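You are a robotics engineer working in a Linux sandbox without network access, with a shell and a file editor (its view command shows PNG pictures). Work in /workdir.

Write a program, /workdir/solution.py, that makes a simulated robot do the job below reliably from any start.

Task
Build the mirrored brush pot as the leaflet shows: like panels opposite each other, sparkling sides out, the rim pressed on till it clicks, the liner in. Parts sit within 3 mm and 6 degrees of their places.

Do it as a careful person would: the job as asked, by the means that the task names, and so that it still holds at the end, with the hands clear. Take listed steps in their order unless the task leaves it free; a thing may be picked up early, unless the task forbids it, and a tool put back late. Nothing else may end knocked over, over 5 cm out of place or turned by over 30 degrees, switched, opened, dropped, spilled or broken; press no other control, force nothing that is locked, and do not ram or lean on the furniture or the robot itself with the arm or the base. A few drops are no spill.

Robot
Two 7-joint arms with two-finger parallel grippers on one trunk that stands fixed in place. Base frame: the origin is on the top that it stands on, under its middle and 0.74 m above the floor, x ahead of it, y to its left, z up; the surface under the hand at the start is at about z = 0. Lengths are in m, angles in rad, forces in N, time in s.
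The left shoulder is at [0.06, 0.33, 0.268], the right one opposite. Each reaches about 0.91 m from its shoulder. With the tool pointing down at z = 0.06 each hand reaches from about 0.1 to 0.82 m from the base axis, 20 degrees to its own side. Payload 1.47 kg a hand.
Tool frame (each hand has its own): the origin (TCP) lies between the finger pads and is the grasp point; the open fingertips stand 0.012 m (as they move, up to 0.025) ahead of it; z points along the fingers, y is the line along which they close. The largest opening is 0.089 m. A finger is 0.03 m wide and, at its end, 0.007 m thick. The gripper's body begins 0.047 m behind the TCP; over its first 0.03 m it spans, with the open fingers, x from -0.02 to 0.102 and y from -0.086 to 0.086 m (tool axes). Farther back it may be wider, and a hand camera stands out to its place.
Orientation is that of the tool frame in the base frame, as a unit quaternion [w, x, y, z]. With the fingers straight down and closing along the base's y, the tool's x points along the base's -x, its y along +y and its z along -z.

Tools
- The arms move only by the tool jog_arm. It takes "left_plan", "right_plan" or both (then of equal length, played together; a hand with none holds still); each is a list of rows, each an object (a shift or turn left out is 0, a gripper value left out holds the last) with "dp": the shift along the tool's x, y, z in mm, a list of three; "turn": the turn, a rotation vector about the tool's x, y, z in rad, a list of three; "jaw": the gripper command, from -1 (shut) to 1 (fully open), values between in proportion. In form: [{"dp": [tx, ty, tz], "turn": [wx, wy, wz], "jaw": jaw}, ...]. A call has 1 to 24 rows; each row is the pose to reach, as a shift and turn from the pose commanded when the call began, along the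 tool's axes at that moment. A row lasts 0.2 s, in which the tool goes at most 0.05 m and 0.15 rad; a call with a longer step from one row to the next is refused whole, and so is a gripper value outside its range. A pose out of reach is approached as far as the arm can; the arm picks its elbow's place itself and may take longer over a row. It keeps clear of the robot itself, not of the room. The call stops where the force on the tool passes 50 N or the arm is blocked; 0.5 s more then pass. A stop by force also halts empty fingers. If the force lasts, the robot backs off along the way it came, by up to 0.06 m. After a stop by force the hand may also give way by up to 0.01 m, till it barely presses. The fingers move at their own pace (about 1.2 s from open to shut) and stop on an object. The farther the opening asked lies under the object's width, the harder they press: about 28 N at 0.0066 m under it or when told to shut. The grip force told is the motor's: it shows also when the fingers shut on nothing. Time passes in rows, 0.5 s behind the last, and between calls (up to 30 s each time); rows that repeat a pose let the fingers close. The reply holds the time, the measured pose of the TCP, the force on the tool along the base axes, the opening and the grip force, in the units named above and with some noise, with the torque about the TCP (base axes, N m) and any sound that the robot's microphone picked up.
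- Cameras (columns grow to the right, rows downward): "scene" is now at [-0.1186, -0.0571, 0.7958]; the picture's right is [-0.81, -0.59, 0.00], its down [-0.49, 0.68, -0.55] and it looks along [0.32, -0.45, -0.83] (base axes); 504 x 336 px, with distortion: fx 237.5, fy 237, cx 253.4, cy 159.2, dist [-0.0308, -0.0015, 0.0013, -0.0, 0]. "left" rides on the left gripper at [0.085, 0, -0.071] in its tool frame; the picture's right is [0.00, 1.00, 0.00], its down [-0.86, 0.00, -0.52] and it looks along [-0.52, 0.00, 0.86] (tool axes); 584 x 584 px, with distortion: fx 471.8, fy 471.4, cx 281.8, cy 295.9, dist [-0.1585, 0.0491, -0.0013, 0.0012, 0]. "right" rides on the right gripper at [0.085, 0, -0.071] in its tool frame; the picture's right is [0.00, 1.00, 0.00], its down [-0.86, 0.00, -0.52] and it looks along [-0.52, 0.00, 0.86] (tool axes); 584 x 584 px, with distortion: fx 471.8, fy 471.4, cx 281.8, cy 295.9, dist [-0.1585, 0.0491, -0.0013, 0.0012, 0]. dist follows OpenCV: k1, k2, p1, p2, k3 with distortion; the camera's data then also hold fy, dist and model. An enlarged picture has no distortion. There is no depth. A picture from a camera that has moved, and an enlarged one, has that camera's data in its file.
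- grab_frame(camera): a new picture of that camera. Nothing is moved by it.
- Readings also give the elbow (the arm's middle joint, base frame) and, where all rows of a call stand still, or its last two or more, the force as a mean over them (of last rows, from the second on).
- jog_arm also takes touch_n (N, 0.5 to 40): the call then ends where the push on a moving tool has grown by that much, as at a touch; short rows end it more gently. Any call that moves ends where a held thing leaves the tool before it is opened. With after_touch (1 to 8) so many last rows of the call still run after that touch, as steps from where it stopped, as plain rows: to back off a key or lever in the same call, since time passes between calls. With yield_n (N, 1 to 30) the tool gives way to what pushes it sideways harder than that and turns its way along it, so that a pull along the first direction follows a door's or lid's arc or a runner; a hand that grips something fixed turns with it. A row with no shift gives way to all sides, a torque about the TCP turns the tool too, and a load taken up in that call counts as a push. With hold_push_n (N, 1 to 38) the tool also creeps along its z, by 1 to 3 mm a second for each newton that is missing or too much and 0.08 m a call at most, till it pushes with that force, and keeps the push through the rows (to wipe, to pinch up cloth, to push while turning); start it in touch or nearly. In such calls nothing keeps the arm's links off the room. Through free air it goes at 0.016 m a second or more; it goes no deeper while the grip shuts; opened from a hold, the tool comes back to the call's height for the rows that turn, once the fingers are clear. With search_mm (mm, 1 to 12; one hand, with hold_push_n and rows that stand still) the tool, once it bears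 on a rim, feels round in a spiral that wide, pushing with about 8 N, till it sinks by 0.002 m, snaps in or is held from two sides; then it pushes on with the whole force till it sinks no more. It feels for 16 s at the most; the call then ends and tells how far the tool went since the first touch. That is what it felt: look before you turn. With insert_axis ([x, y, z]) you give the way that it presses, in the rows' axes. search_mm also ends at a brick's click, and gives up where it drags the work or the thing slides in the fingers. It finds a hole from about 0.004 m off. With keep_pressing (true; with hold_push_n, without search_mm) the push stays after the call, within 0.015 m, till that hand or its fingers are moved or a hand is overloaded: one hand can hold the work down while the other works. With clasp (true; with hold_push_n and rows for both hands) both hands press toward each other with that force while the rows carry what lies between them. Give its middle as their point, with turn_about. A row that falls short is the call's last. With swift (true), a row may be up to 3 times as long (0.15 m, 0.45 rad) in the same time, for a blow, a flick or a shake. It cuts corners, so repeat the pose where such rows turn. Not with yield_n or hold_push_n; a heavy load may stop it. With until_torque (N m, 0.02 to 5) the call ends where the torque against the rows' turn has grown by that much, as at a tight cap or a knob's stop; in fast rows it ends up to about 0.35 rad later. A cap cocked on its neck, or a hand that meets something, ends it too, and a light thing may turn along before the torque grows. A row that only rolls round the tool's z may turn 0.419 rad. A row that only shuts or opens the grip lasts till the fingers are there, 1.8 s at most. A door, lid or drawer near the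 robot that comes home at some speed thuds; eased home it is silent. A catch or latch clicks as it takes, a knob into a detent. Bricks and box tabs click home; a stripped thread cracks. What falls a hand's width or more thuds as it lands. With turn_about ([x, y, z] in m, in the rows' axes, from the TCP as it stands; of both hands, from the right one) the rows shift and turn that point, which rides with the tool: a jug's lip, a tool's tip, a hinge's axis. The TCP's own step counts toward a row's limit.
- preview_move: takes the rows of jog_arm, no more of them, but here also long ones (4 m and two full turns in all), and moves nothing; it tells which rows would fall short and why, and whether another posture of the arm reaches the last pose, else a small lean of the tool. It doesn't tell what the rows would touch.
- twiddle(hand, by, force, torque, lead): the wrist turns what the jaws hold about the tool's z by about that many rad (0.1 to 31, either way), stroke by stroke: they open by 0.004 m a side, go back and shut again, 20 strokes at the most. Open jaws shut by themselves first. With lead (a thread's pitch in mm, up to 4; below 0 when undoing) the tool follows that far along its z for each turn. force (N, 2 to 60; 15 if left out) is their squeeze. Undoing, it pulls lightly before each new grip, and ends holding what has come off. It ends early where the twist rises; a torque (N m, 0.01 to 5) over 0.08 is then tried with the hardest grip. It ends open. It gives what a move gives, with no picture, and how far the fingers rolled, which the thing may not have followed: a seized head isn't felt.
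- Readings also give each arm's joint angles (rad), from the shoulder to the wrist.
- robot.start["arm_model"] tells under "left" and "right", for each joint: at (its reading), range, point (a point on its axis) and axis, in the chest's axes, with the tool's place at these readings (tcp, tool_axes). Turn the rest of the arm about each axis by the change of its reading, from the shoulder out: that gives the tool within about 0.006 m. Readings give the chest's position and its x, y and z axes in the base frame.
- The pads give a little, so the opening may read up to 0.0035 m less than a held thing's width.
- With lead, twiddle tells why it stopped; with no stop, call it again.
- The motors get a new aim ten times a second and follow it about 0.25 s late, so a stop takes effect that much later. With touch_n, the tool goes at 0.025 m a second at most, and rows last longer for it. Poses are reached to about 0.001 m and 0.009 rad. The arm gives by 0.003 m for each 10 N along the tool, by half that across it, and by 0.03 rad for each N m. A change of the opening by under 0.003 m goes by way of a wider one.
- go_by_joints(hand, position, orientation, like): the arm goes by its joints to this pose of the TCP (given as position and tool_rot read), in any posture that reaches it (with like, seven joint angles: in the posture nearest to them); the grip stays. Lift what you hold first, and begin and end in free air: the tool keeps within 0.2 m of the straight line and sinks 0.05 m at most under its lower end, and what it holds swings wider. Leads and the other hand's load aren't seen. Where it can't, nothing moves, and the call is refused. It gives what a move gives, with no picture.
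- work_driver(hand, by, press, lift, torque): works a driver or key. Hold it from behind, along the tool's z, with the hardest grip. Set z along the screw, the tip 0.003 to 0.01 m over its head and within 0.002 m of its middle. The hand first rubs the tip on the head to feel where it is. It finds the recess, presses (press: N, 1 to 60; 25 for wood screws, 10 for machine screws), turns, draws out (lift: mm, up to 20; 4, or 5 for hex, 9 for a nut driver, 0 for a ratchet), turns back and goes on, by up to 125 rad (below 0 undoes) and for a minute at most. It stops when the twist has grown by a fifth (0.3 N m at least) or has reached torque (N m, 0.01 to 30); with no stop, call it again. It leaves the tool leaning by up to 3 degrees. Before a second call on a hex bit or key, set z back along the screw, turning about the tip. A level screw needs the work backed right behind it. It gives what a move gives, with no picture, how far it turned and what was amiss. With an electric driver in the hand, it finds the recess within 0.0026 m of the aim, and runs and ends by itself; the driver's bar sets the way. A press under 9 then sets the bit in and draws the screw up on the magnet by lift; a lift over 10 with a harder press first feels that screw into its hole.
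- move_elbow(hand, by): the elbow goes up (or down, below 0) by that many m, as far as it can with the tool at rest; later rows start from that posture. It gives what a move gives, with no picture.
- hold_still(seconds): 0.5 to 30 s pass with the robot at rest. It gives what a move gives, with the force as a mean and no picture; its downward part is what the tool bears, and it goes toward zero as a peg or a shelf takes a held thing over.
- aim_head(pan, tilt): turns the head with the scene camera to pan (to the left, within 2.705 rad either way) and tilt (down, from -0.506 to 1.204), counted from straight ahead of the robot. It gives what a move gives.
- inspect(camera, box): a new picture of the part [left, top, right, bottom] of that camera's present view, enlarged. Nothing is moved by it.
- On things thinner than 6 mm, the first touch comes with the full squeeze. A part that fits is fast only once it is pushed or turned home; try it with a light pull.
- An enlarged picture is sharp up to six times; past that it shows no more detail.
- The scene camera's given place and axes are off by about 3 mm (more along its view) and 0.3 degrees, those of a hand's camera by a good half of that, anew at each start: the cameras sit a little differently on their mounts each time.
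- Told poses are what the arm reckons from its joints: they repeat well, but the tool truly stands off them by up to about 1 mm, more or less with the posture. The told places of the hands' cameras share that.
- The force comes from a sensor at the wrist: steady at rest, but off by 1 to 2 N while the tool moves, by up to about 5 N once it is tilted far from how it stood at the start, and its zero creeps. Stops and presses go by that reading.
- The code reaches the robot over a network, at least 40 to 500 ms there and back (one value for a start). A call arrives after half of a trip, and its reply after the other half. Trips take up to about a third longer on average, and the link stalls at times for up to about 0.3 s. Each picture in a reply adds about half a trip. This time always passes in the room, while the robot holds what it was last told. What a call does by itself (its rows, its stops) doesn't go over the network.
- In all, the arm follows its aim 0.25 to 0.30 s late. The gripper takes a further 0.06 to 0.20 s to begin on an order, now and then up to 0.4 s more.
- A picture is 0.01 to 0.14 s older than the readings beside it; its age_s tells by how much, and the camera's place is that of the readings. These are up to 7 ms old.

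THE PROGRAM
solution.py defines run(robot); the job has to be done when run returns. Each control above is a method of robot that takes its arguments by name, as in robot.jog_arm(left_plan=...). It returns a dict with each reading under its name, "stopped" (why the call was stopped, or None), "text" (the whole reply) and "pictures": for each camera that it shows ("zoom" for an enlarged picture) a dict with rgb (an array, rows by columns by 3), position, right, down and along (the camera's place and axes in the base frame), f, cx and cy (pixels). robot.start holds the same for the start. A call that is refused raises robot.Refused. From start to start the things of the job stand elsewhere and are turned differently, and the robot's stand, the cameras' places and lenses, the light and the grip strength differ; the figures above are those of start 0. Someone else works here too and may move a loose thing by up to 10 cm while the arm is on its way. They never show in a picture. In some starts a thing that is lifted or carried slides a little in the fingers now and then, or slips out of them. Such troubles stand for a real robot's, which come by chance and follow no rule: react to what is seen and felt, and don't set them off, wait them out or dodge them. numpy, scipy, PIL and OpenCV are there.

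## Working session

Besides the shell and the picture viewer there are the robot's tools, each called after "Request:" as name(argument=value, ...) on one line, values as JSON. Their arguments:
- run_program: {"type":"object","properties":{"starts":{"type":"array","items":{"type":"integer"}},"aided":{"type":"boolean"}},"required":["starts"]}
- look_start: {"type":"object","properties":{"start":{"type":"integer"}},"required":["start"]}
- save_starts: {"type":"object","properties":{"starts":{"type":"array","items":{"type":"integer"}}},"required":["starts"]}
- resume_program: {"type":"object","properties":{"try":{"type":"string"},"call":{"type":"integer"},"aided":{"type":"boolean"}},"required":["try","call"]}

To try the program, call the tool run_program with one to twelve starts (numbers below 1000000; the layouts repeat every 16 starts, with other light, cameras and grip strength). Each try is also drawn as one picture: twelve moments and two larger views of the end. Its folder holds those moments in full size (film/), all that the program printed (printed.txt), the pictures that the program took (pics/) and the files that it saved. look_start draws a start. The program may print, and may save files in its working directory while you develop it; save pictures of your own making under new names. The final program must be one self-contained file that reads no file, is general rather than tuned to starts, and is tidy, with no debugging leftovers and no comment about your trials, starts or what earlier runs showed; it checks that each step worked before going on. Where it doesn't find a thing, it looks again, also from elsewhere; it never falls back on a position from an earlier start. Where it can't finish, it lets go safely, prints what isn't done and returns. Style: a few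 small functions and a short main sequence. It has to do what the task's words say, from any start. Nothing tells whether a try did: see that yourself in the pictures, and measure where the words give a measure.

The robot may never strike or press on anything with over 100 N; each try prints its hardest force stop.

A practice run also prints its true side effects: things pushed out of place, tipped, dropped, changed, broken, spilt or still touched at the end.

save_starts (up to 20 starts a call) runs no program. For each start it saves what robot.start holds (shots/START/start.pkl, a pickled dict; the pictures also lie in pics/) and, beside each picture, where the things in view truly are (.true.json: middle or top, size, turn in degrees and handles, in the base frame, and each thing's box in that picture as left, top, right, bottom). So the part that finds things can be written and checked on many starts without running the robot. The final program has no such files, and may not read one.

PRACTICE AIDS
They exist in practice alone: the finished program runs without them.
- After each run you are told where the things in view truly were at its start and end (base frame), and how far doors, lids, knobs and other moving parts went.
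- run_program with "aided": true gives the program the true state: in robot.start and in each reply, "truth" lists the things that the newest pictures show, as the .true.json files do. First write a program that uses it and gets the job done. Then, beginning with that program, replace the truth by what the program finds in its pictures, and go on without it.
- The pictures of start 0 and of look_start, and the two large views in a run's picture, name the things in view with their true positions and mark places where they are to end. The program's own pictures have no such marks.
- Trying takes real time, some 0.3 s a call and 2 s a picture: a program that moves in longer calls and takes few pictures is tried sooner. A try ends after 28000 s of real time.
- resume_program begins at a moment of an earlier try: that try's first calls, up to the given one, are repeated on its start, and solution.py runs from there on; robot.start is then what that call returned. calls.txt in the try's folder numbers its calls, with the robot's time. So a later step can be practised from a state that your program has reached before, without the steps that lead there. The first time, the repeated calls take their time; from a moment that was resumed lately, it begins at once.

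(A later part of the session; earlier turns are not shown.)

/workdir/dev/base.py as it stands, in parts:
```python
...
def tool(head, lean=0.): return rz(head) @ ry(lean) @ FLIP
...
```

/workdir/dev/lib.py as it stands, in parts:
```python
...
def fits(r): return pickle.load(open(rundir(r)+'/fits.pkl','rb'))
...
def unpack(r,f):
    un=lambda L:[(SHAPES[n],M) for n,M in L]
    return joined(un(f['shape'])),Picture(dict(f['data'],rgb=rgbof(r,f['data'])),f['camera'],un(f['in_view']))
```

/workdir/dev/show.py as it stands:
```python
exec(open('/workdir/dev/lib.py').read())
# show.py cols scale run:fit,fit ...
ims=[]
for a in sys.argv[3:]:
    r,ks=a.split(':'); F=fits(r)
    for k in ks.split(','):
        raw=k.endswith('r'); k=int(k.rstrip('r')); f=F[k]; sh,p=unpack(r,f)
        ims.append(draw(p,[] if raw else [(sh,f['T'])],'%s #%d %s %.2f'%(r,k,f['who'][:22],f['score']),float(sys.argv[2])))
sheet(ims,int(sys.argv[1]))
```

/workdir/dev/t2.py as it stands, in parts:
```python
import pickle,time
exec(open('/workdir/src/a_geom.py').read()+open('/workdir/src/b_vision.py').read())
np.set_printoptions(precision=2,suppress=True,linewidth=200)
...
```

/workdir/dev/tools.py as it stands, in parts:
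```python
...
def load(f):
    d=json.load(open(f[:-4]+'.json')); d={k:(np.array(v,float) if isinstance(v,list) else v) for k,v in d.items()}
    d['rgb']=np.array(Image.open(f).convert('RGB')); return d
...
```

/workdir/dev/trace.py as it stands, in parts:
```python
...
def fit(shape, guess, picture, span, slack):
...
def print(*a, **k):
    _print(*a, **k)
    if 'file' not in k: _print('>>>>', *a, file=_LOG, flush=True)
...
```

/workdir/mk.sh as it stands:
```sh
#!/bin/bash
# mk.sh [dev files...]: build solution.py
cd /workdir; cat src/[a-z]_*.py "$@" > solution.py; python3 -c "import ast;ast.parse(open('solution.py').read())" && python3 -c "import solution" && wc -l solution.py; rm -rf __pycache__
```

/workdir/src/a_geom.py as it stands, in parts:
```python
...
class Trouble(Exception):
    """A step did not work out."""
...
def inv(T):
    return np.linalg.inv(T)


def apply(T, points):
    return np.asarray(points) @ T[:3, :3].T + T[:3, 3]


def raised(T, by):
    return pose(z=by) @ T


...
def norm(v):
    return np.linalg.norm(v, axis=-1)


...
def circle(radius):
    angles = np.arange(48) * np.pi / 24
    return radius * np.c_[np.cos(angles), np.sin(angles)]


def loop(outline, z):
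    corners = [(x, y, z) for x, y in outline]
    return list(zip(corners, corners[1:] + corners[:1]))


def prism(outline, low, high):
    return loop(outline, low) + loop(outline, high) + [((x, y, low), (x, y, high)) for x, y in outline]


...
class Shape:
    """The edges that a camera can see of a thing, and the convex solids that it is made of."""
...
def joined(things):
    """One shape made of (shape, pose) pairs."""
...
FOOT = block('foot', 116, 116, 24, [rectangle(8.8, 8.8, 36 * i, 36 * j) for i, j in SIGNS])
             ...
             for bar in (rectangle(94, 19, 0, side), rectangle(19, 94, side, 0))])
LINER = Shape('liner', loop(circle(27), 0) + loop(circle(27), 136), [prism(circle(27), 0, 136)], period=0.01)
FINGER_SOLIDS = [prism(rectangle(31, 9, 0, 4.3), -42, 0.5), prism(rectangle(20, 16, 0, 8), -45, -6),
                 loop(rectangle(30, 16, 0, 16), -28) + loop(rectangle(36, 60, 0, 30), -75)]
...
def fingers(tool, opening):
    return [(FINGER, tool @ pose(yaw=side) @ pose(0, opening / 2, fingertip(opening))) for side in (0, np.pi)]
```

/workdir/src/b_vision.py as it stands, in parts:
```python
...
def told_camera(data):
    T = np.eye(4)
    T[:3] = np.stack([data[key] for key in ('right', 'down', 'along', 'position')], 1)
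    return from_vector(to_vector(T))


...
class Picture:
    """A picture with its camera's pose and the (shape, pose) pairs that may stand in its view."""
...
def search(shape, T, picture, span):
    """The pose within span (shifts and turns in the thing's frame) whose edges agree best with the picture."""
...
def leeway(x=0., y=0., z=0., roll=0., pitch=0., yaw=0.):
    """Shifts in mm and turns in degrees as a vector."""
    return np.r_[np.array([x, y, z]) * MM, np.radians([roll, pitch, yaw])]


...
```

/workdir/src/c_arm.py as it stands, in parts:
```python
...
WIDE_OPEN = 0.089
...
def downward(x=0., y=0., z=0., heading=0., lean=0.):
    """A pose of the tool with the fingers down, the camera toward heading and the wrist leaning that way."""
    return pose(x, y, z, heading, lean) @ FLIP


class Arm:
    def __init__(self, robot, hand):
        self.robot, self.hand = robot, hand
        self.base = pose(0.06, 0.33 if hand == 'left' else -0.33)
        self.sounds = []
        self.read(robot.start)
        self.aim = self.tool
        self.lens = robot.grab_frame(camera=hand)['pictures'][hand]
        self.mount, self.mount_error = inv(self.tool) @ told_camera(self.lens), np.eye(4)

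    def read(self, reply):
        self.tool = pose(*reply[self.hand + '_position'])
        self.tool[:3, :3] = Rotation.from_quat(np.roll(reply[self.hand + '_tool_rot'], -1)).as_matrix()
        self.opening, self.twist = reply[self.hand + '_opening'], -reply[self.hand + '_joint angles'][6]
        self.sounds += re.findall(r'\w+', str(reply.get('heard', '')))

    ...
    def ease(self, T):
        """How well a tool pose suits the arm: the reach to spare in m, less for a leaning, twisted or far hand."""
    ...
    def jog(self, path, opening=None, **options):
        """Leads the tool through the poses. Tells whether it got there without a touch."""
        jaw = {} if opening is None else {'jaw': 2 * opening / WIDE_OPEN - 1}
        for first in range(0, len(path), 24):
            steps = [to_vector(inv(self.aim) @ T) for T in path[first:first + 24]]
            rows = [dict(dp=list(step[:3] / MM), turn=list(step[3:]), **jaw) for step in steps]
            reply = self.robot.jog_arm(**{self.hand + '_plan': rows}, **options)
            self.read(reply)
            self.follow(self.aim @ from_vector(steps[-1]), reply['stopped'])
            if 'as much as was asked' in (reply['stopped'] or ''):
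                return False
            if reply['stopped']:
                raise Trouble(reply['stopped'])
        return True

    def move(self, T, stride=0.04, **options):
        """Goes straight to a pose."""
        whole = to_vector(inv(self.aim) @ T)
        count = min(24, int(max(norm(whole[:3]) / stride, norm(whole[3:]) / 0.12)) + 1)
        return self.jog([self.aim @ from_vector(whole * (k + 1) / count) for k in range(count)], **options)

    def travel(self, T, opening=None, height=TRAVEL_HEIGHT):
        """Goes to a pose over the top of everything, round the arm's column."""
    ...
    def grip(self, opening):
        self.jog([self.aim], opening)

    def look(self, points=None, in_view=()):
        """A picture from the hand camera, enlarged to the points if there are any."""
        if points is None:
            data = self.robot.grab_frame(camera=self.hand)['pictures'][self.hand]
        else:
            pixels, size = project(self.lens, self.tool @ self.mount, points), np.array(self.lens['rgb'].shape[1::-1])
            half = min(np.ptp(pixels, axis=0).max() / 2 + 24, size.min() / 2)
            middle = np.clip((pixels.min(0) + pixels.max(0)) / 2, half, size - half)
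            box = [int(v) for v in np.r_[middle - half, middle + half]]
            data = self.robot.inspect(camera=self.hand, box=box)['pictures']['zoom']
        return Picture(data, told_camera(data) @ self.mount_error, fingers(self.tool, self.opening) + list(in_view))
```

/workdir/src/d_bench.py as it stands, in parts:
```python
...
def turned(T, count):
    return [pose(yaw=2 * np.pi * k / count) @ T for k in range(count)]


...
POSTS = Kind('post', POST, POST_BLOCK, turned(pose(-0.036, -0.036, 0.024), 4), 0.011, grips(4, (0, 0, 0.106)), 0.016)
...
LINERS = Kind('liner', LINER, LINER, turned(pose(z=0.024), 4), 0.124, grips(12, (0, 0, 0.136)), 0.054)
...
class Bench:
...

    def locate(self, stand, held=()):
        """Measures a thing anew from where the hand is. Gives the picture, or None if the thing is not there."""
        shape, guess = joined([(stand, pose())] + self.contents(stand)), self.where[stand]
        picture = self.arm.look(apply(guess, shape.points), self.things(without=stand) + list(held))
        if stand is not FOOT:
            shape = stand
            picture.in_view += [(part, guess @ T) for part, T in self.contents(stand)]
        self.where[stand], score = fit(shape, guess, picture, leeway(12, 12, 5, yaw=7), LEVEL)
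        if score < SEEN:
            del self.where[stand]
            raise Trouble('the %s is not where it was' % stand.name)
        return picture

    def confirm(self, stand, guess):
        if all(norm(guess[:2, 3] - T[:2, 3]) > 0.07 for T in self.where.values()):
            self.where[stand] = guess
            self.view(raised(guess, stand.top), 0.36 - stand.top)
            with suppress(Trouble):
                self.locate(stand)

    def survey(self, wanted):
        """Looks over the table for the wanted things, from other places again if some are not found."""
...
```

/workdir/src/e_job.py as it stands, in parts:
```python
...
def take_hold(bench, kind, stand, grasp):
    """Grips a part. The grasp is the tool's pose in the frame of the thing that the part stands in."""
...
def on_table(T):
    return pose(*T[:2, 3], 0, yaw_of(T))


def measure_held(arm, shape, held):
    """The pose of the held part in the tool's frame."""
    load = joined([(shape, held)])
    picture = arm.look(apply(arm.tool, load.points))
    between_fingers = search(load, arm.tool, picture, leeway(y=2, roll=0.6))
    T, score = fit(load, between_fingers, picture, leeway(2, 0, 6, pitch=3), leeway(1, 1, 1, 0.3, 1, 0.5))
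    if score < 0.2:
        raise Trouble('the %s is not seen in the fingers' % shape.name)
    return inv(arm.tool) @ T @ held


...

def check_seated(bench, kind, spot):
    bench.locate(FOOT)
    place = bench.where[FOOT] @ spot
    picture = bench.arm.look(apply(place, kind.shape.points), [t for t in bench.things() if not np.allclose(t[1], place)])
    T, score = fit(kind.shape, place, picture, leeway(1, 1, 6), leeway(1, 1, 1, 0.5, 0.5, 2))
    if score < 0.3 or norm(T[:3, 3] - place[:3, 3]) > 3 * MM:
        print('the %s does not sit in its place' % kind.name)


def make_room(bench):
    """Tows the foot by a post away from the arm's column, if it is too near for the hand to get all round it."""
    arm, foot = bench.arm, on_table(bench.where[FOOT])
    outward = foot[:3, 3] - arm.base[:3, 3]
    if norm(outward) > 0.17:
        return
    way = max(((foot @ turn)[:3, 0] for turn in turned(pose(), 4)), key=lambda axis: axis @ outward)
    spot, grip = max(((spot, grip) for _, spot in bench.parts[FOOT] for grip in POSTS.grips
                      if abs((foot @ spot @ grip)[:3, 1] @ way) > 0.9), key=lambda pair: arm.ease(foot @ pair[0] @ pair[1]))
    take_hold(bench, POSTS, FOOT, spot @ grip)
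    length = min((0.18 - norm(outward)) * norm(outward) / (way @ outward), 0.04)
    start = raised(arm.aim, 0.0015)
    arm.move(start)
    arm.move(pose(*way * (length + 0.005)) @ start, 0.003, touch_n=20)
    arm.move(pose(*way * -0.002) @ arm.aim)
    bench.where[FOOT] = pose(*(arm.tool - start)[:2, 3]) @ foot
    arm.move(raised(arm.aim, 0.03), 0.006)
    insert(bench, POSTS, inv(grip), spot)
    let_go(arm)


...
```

View /tmp/v.png

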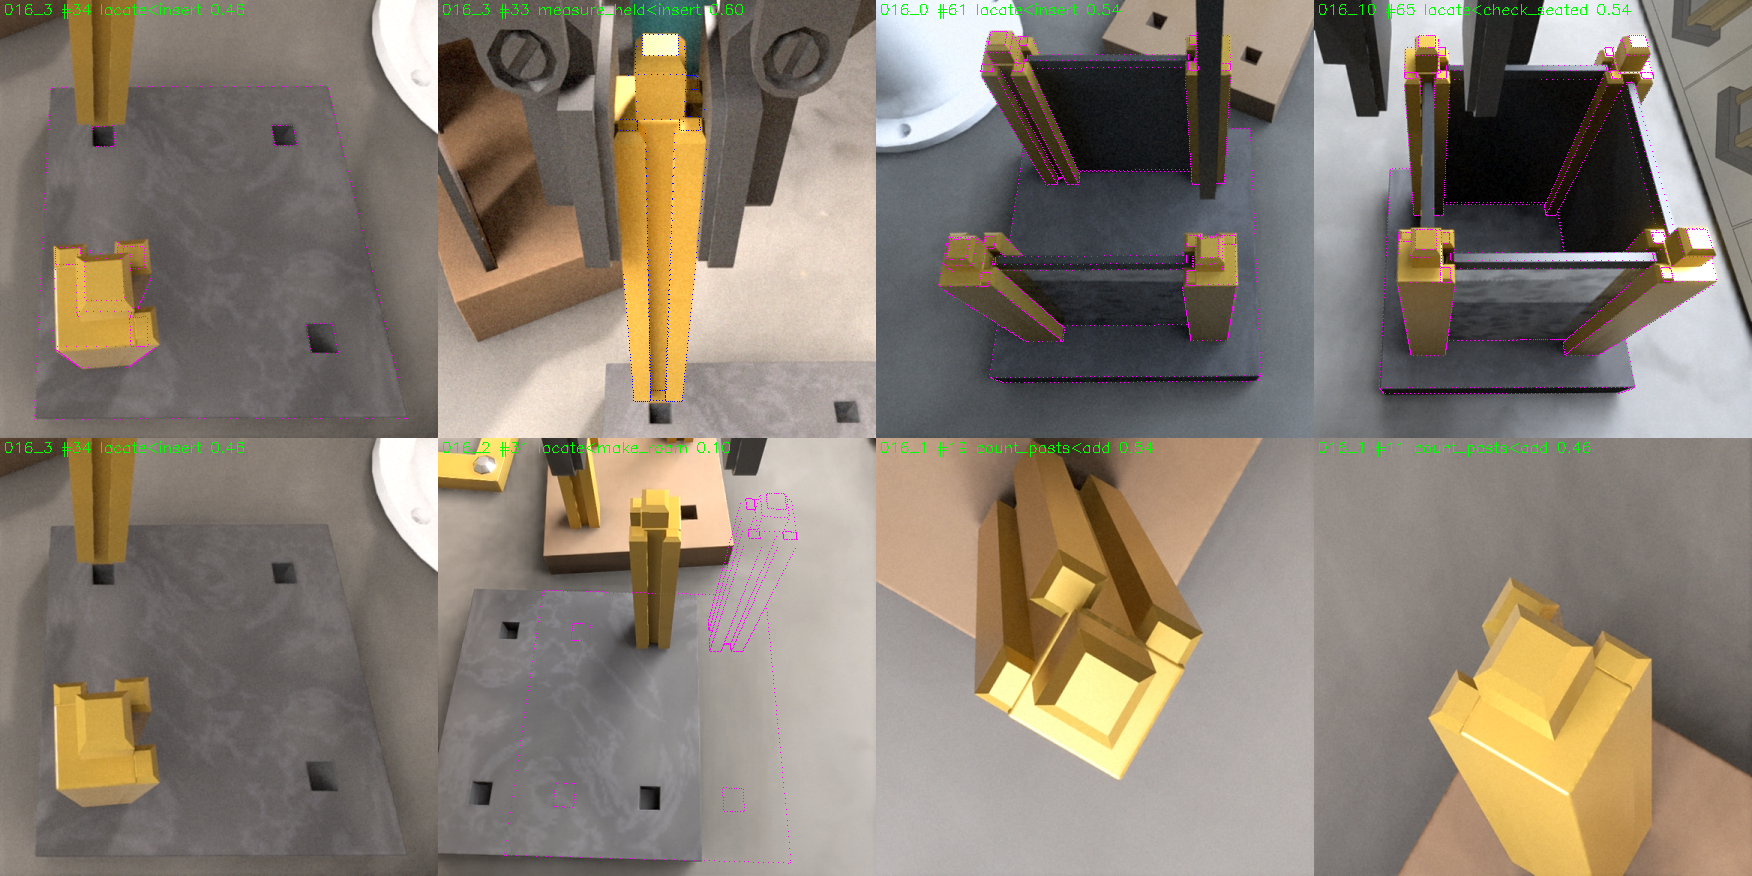

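```bash
cd /workdir && rm /tmp/v.png; python3 dev/show.py 3 0.8 017_47:53,54,57,58,59,61
```

```text
(no output)
```

View /tmp/v.png

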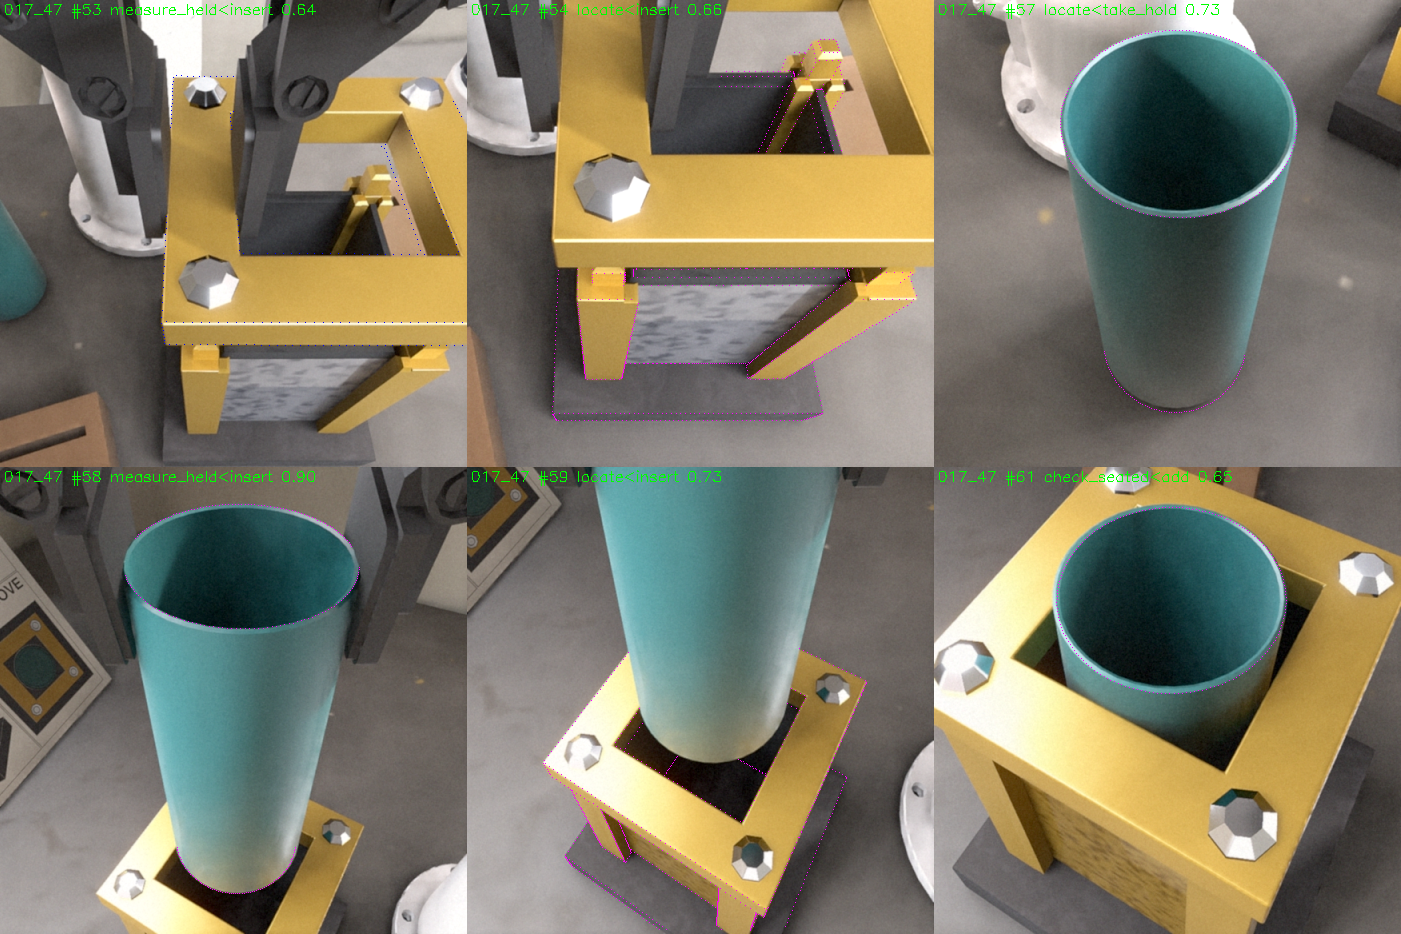

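```bash
cd /workdir && cat > dev/t9.py <<'E'
exec(open('/workdir/dev/lib.py').read())
C=[]
for r in sorted(glob.glob('/workdir/runs/01[5-9]*')):
  for k,f in enumerate(fits(r)):
    if f['shape'][0][0]=='liner': C.append((f,unpack(r,f)[1]))
for ro,ri in ((27,0),(26.8,0),(26.6,0),(26.8,25.6),(26.8,25.3),(26.8,25)):
    L=Shape('liner',loop(circle(26.8),0)+loop(circle(ro),136)+(loop(circle(ri),136) if ri else []),[prism(circle(26.8),0,136)]); o=[]
    for f,p in C:
        H=f['shape'][0][1]; T,sc=fit(joined([(L,H)]),f['guess'],p,f['span'],f['slack']); c=apply(T@H,[0,0,.068])
        t=min(f['data']['truth'],key=lambda t:norm(t['centre']-c)); o.append([sc,*(c-t['centre'])*1000])
    o=np.array(o); print(ro,ri,'top views',o[:-3,0].min().round(2),o[:-3].mean(0)[[0,3]],*o[-3:].round(1))
E
python3 dev/t9.py
```

```text
27 0 top views 0.65 [ 0.86 -1.64] [ 0.8  0.4 -1.4  0.6] [ 0.9  1.1 -1.1  0.4] [ 0.6 -1.3 -2.6 -3.1]
26.8 0 top views 0.68 [ 0.88 -0.25] [ 0.7  0.8 -2.   1.5] [ 0.9  1.  -0.9  0.7] [ 0.6 -1.5 -2.3 -2.3]
26.6 0 top views 0.61 [0.89 0.83] [ 0.6 -0.3  0.2 -0.5] [ 0.7  1.  -1.6 -0.6] [ 0.6 -1.5 -1.9 -1.6]
26.8 25.6 top views 0.38 [ 0.46 -1.28] [ 0.6  0.7 -1.7  0.8] [ 0.5  0.1 -0.1  1.7] [ 0.5 -1.9 -1.2  1.1]
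26.8 25.3 top views 0.82 [0.91 1.28] [ 0.8  0.7 -1.9  1.3] [ 0.5  0.2 -0.   1.4] [ 0.6 -1.5 -1.6 -0.4]
26.8 25 top views 0.54 [0.63 2.3 ] [ 0.8  0.9 -2.4  2. ] [0.7 0.5 0.  1.2] [ 0.6 -1.7 -1.3  0.4]
```

```bash
cd /workdir && python3 - <<'E'
s=open('src/a_geom.py').read()
a=s.index("LINER = Shape"); b=s.index("FINGER_SOLIDS =")
s=s[:a]+"""LINER = Shape('liner', loop(circle(26.95), 0) + loop(circle(26.95), 136) + loop(circle(25.45), 136),
              [prism(circle(26.95), 0, 136)], period=0.01, least=2)
"""+s[b:]
open('src/a_geom.py','w').write(s)
s=open('src/c_arm.py').read()
s=s.replace("        self.sounds = []\n","        self.sounds, self.load = [], []  # the load is given as (shape, pose in the tool's frame) pairs\n")
s=s.replace("jaw = {} if opening is None else","jaw = {} if opening is None or self.load else")
s=s.replace("""        return Picture(data, told_camera(data) @ self.mount_error, fingers(self.tool, self.opening) + list(in_view))""",
"""        hand = fingers(self.tool, self.opening) + [(shape, self.tool @ T) for shape, T in self.load]
        return Picture(data, told_camera(data) @ self.mount_error, hand + list(in_view))""")
open('src/c_arm.py','w').write(s)
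s=open('src/d_bench.py').read()
s=s.replace("def locate(self, stand, held=()):","def locate(self, stand):").replace(" + list(held))",")").replace("0.36 - stand.top)","0.42 - stand.top)")
open('src/d_bench.py','w').write(s)
s=open('src/e_job.py').read()
a=s.index("def measure_held"); b=s.index("def check_seated")
s=s[:a]+'''def measure_load(arm):
    """The pose of the held part in the tool's frame."""
    (shape, held), load = arm.load[0], joined(arm.load)
    picture = arm.look(apply(arm.tool, load.points))
    picture.in_view = fingers(arm.tool, arm.opening)
    between_fingers = search(load, arm.tool, picture, leeway(y=2, roll=0.6))
    T, score = fit(load, between_fingers, picture, leeway(2, 0, 8, pitch=3), leeway(1, 1, 1, 0.3, 1, 0.5))
    if score < 0.2:
        raise Trouble('the %s is not seen in the fingers' % shape.name)
    arm.load = [(shape, inv(arm.tool) @ T @ held)]
    return arm.load[0][1]


def insert(bench, kind, spot):
    """Lines the held part up over its spot and lowers it until it sits."""
    arm = bench.arm
    short = 0.011 if kind is LINERS else 0
    for _ in range(5):
        bench.survey([FOOT])
        arm.travel(raised(bench.where[FOOT] @ spot @ inv(arm.load[0][1]), kind.depth + 0.02))
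        held = measure_load(arm)
        try:
            bench.locate(FOOT)
        except Trouble as trouble:
            print(trouble)
            continue
        seat = on_table(bench.where[FOOT]) @ spot @ inv(held)
        arm.move(raised(seat, kind.depth + 0.004))
        heights = np.arange(kind.depth + 0.003, short - 0.006, -0.0015)
        arm.jog([raised(seat, height) for k, height in enumerate(heights)
                 if k < 13 or k % 30 == 0 or height < short + 0.006], touch_n=7)
        if arm.tool[2, 3] - seat[2, 3] < short + 0.004:
            return
        print('early stop', kind.name, round((arm.tool[2, 3] - seat[2, 3]) * 1000))
        arm.move(raised(seat, kind.depth + 0.015), 0.01)
    raise Trouble('the %s does not go in' % kind.name)


def let_go(arm):
    arm.load = []
    arm.grip(min(arm.opening + 0.015, WIDE_OPEN))
    arm.move(raised(arm.aim, 0.07), 0.015)


def square_up(bench, kind, grasp):
    """Straightens a part on the foot by closing the fingers on it."""
    take_hold(bench, kind, FOOT, grasp)
    let_go(bench.arm)


'''+s[b:]
s=s.replace("""    arm.move(raised(arm.aim, 0.03), 0.006)
    insert(bench, POSTS, inv(grip), spot)
    let_go(arm)
""","""    arm.move(raised(arm.aim, -0.0015))
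    let_go(arm)
    square_up(bench, POSTS, spot @ grip)
""")
s=s.replace("""    arm.move(raised(arm.aim, 0.03), 0.006)
    insert(bench, kind, inv(grip), spot)
""","""    arm.load = [(kind.shape, inv(grip))]
    arm.move(raised(arm.aim, 0.03), 0.006)
    insert(bench, kind, spot)
""")
s=s.replace("""    check_seated(bench, kind, spot)


def run""","""    if kind is LINERS:
        grasps = turned(downward(z=0.173), 4)
        for pair in grasps[0::2], grasps[1::2]:
            square_up(bench, kind, pair[np.argmax(bench.ease(FOOT, pair))])
    check_seated(bench, kind, spot)


def run""")
open('src/e_job.py','w').write(s)
E
./mk.sh dev/trace.py
```

```text
862 solution.py
```

Request:
run_program(starts=[34,37,43,46], aided=true)

```text
start 34: the program ran to its end; ended at 607 s after 261 calls; force stops 0; side effects: none; picture: runs/018_start34/film.png
truly, at the start (base frame, m): stone pot foot middle [0.197, -0.33, 0.012], turned -94.0 degrees; grooved post middle [0.206, -0.169, 0.079], turned 180.0 degrees; crushed mirror panel middle [0.136, -0.54, 0.064], turned -68.0 degrees; grooved post middle [0.206, -0.227, 0.079], turned 180.0 degrees; glitter panel middle [0.169, -0.628, 0.064], turned -68.0 degrees; grooved post middle [0.264, -0.169, 0.079], turned 180.0 degrees; crushed mirror panel middle [0.184, -0.521, 0.064], turned -68.0 degrees; grooved post middle [0.264, -0.227, 0.079], turned 180.0 degrees; glitter panel middle [0.217, -0.609, 0.064], turned -68.0 degrees; teal pot liner middle [0.318, -0.53, 0.068], turned 175.0 degrees; brush pot leaflet middle [0.528, -0.343, 0.133], turned -80.0 degrees; post block middle [0.235, -0.198, 0.012], turned -90.0 degrees; braced canvas middle [0.27, 0.095, 0.008], turned 0.0 degrees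; panel block middle [0.176, -0.575, 0.017], turned -68.0 degrees
truly, at the end (base frame, m): stone pot foot middle [0.236, -0.328, 0.012], turned -100.0 degrees; grooved post middle [0.278, -0.299, 0.079], turned 170.0 degrees; crushed mirror panel middle [0.201, -0.321, 0.078], turned -100.0 degrees; grooved post middle [0.265, -0.37, 0.079], turned 80.0 degrees; glitter panel middle [0.242, -0.293, 0.078], turned 170.0 degrees; grooved post middle [0.194, -0.357, 0.079], turned -10.0 degrees; crushed mirror panel middle [0.272, -0.334, 0.078], turned 79.0 degrees; grooved post middle [0.207, -0.286, 0.079], turned -100.0 degrees; glitter panel middle [0.23, -0.363, 0.078], turned -10.0 degrees; teal pot liner middle [0.236, -0.329, 0.092], turned -107.0 degrees; square pot rim middle [0.236, -0.328, 0.143], turned 79.0 degrees; post block middle [0.235, -0.198, 0.012], turned -90.0 degrees; brush pot leaflet middle [0.528, -0.343, 0.133], turned -80.0 degrees; panel block middle [0.176, -0.575, 0.017], turned -68.0 degrees; short frame moulding middle [0.275, 0.295, 0.011], turned -180.0 degrees; braced canvas middle [0.27, 0.095, 0.008], turned 0.0 degrees
early stop glitter panel 13
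early stop glitter panel 6
VERDICT 10 parts, worst mm/deg [1. 1.]

start 37: the program ran to its end; ended at 551 s after 248 calls; force stops 0; side effects: pot rim is still touched; picture: runs/018_start37/film.png
truly, at the start (base frame, m): stone pot foot middle [0.191, -0.39, 0.012], turned -9.0 degrees; grooved post middle [0.24, -0.189, 0.079], turned 172.0 degrees; crushed mirror panel middle [0.242, -0.571, 0.064], turned -56.0 degrees; grooved post middle [0.233, -0.247, 0.079], turned 172.0 degrees; glitter panel middle [0.292, -0.65, 0.064], turned -56.0 degrees; grooved post middle [0.298, -0.197, 0.079], turned 172.0 degrees; crushed mirror panel middle [0.285, -0.541, 0.064], turned -56.0 degrees; grooved post middle [0.29, -0.254, 0.079], turned 172.0 degrees; glitter panel middle [0.335, -0.621, 0.064], turned -56.0 degrees; teal pot liner middle [0.086, -0.526, 0.068], turned -93.0 degrees; square pot rim middle [0.064, -0.195, 0.009], turned 82.0 degrees; brush pot leaflet middle [0.528, -0.353, 0.133], turned -99.0 degrees; braced canvas middle [0.27, 0.045, 0.008], turned 0.0 degrees; post block middle [0.265, -0.222, 0.012], turned -98.0 degrees; panel block middle [0.289, -0.596, 0.017], turned -56.0 degrees; short frame moulding middle [0.275, 0.167, 0.011], turned -180.0 degrees
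truly, at the end (base frame, m): stone pot foot middle [0.226, -0.401, 0.012], turned -2.0 degrees; grooved post middle [0.189, -0.435, 0.079], turned -2.0 degrees; crushed mirror panel middle [0.262, -0.403, 0.078], turned 88.0 degrees; grooved post middle [0.191, -0.363, 0.079], turned -92.0 degrees; glitter panel middle [0.224, -0.436, 0.078], turned -3.0 degrees; grooved post middle [0.263, -0.366, 0.079], turned 177.0 degrees; crushed mirror panel middle [0.19, -0.399, 0.078], turned -93.0 degrees; grooved post middle [0.261, -0.438, 0.079], turned 87.0 degrees; glitter panel middle [0.227, -0.364, 0.078], turned 177.0 degrees; teal pot liner middle [0.086, -0.526, 0.068], turned -93.0 degrees; square pot rim middle [0.256, -0.082, 0.405], turned 45.0 degrees; short frame moulding middle [0.275, 0.167, 0.011], turned -180.0 degrees; short frame moulding middle [0.275, 0.245, 0.011], turned -180.0 degrees; braced canvas middle [0.27, 0.045, 0.008], turned 0.0 degrees; post block middle [0.265, -0.222, 0.012], turned -98.0 degrees
early stop rim 11
early stop rim 11
early stop rim 11
early stop rim 11
early stop rim 11
trouble 8 the rim does not go in
VERDICT 9 parts, worst mm/deg [27.3  2. ]

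start 43: the program ran to its end; ended at 631 s after 252 calls; force stops 0; side effects: none; picture: runs/018_start43/film.png
truly, at the start (base frame, m): stone pot foot middle [0.187, -0.389, 0.012], turned 86.0 degrees; grooved post middle [0.269, -0.222, 0.079], turned 176.0 degrees; crushed mirror panel middle [0.1, -0.537, 0.064], turned -118.0 degrees; grooved post middle [0.265, -0.279, 0.079], turned 176.0 degrees; glitter panel middle [0.053, -0.619, 0.064], turned -118.0 degrees; grooved post middle [0.327, -0.225, 0.079], turned 176.0 degrees; crushed mirror panel middle [0.146, -0.562, 0.064], turned -118.0 degrees; grooved post middle [0.323, -0.283, 0.079], turned 176.0 degrees; glitter panel middle [0.098, -0.643, 0.064], turned -118.0 degrees; teal pot liner middle [0.262, -0.63, 0.068], turned 1.0 degrees; square pot rim middle [0.208, -0.107, 0.009], turned 93.0 degrees; braced canvas middle [0.27, 0.045, 0.008], turned 0.0 degrees; short frame moulding middle [0.275, 0.166, 0.011], turned 180.0 degrees; panel block middle [0.099, -0.59, 0.017], turned -118.0 degrees; post block middle [0.296, -0.252, 0.012], turned -94.0 degrees; short frame moulding middle [0.275, 0.244, 0.011], turned 180.0 degrees
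truly, at the end (base frame, m): stone pot foot middle [0.225, -0.397, 0.012], turned 93.0 degrees; grooved post middle [0.187, -0.362, 0.079], turned -86.0 degrees; crushed mirror panel middle [0.19, -0.397, 0.078], turned -87.0 degrees; grooved post middle [0.191, -0.434, 0.079], turned 3.0 degrees; glitter panel middle [0.228, -0.432, 0.078], turned 3.0 degrees; grooved post middle [0.259, -0.359, 0.079], turned -178.0 degrees; crushed mirror panel middle [0.261, -0.394, 0.078], turned 93.0 degrees; grooved post middle [0.263, -0.43, 0.079], turned 93.0 degrees; glitter panel middle [0.223, -0.361, 0.078], turned -177.0 degrees; teal pot liner middle [0.225, -0.398, 0.092], turned -173.0 degrees; square pot rim middle [0.225, -0.397, 0.143], turned -177.0 degrees; post block middle [0.296, -0.252, 0.012], turned -94.0 degrees; brush pot leaflet middle [0.503, -0.462, 0.133], turned -98.0 degrees; panel block middle [0.099, -0.59, 0.017], turned -118.0 degrees; short frame moulding middle [0.275, 0.166, 0.011], turned 180.0 degrees; short frame moulding middle [0.275, 0.244, 0.011], turned 180.0 degrees
early stop post 14
VERDICT 10 parts, worst mm/deg [2.1 1. ]

start 46: the program ran to its end; ended at 149 s after 58 calls; force stops 0; side effects: none; picture: runs/018_start46/film.png
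truly, at the start (base frame, m): stone pot foot middle [0.187, -0.403, 0.012], turned 80.0 degrees; crushed mirror panel middle [0.255, -0.541, 0.064], turned -97.0 degrees; glitter panel middle [0.241, -0.634, 0.064], turned -97.0 degrees; grooved post middle [0.261, -0.235, 0.079], turned 178.0 degrees; crushed mirror panel middle [0.307, -0.547, 0.064], turned -97.0 degrees; grooved post middle [0.259, -0.293, 0.079], turned 178.0 degrees; glitter panel middle [0.292, -0.64, 0.064], turned -97.0 degrees; teal pot liner middle [0.051, -0.507, 0.068], turned 46.0 degrees; square pot rim middle [0.414, -0.121, 0.009], turned 129.0 degrees; panel block middle [0.274, -0.591, 0.017], turned -97.0 degrees; braced canvas middle [0.27, 0.045, 0.008], turned 0.0 degrees; short frame moulding middle [0.275, 0.167, 0.011], turned -180.0 degrees
truly, at the end (base frame, m): stone pot foot middle [0.187, -0.403, 0.012], turned 80.0 degrees; grooved post middle [0.203, -0.234, 0.079], turned 178.0 degrees; crushed mirror panel middle [0.255, -0.541, 0.064], turned -97.0 degrees; grooved post middle [0.201, -0.291, 0.079], turned 178.0 degrees; glitter panel middle [0.241, -0.634, 0.064], turned -97.0 degrees; grooved post middle [0.261, -0.235, 0.079], turned 178.0 degrees; crushed mirror panel middle [0.307, -0.547, 0.064], turned -97.0 degrees; grooved post middle [0.259, -0.294, 0.079], turned 179.0 degrees; glitter panel middle [0.292, -0.64, 0.064], turned -97.0 degrees; teal pot liner middle [0.051, -0.507, 0.068], turned 46.0 degrees; square pot rim middle [0.414, -0.121, 0.009], turned 129.0 degrees; short frame moulding middle [0.275, 0.167, 0.011], turned -180.0 degrees; short frame moulding middle [0.275, 0.245, 0.011], turned -180.0 degrees; braced canvas middle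 [0.27, 0.045, 0.008], turned 0.0 degrees; post block middle [0.231, -0.263, 0.012], turned -92.0 degrees; picture frame leaflet middle [0.569, 0.47, 0.133], turned -90.0 degrees
trouble 0 stopped in row 10 (right hand): the held thing left the tool; the commanded pose is now the measured one
VERDICT 0 parts, worst mm/deg
```

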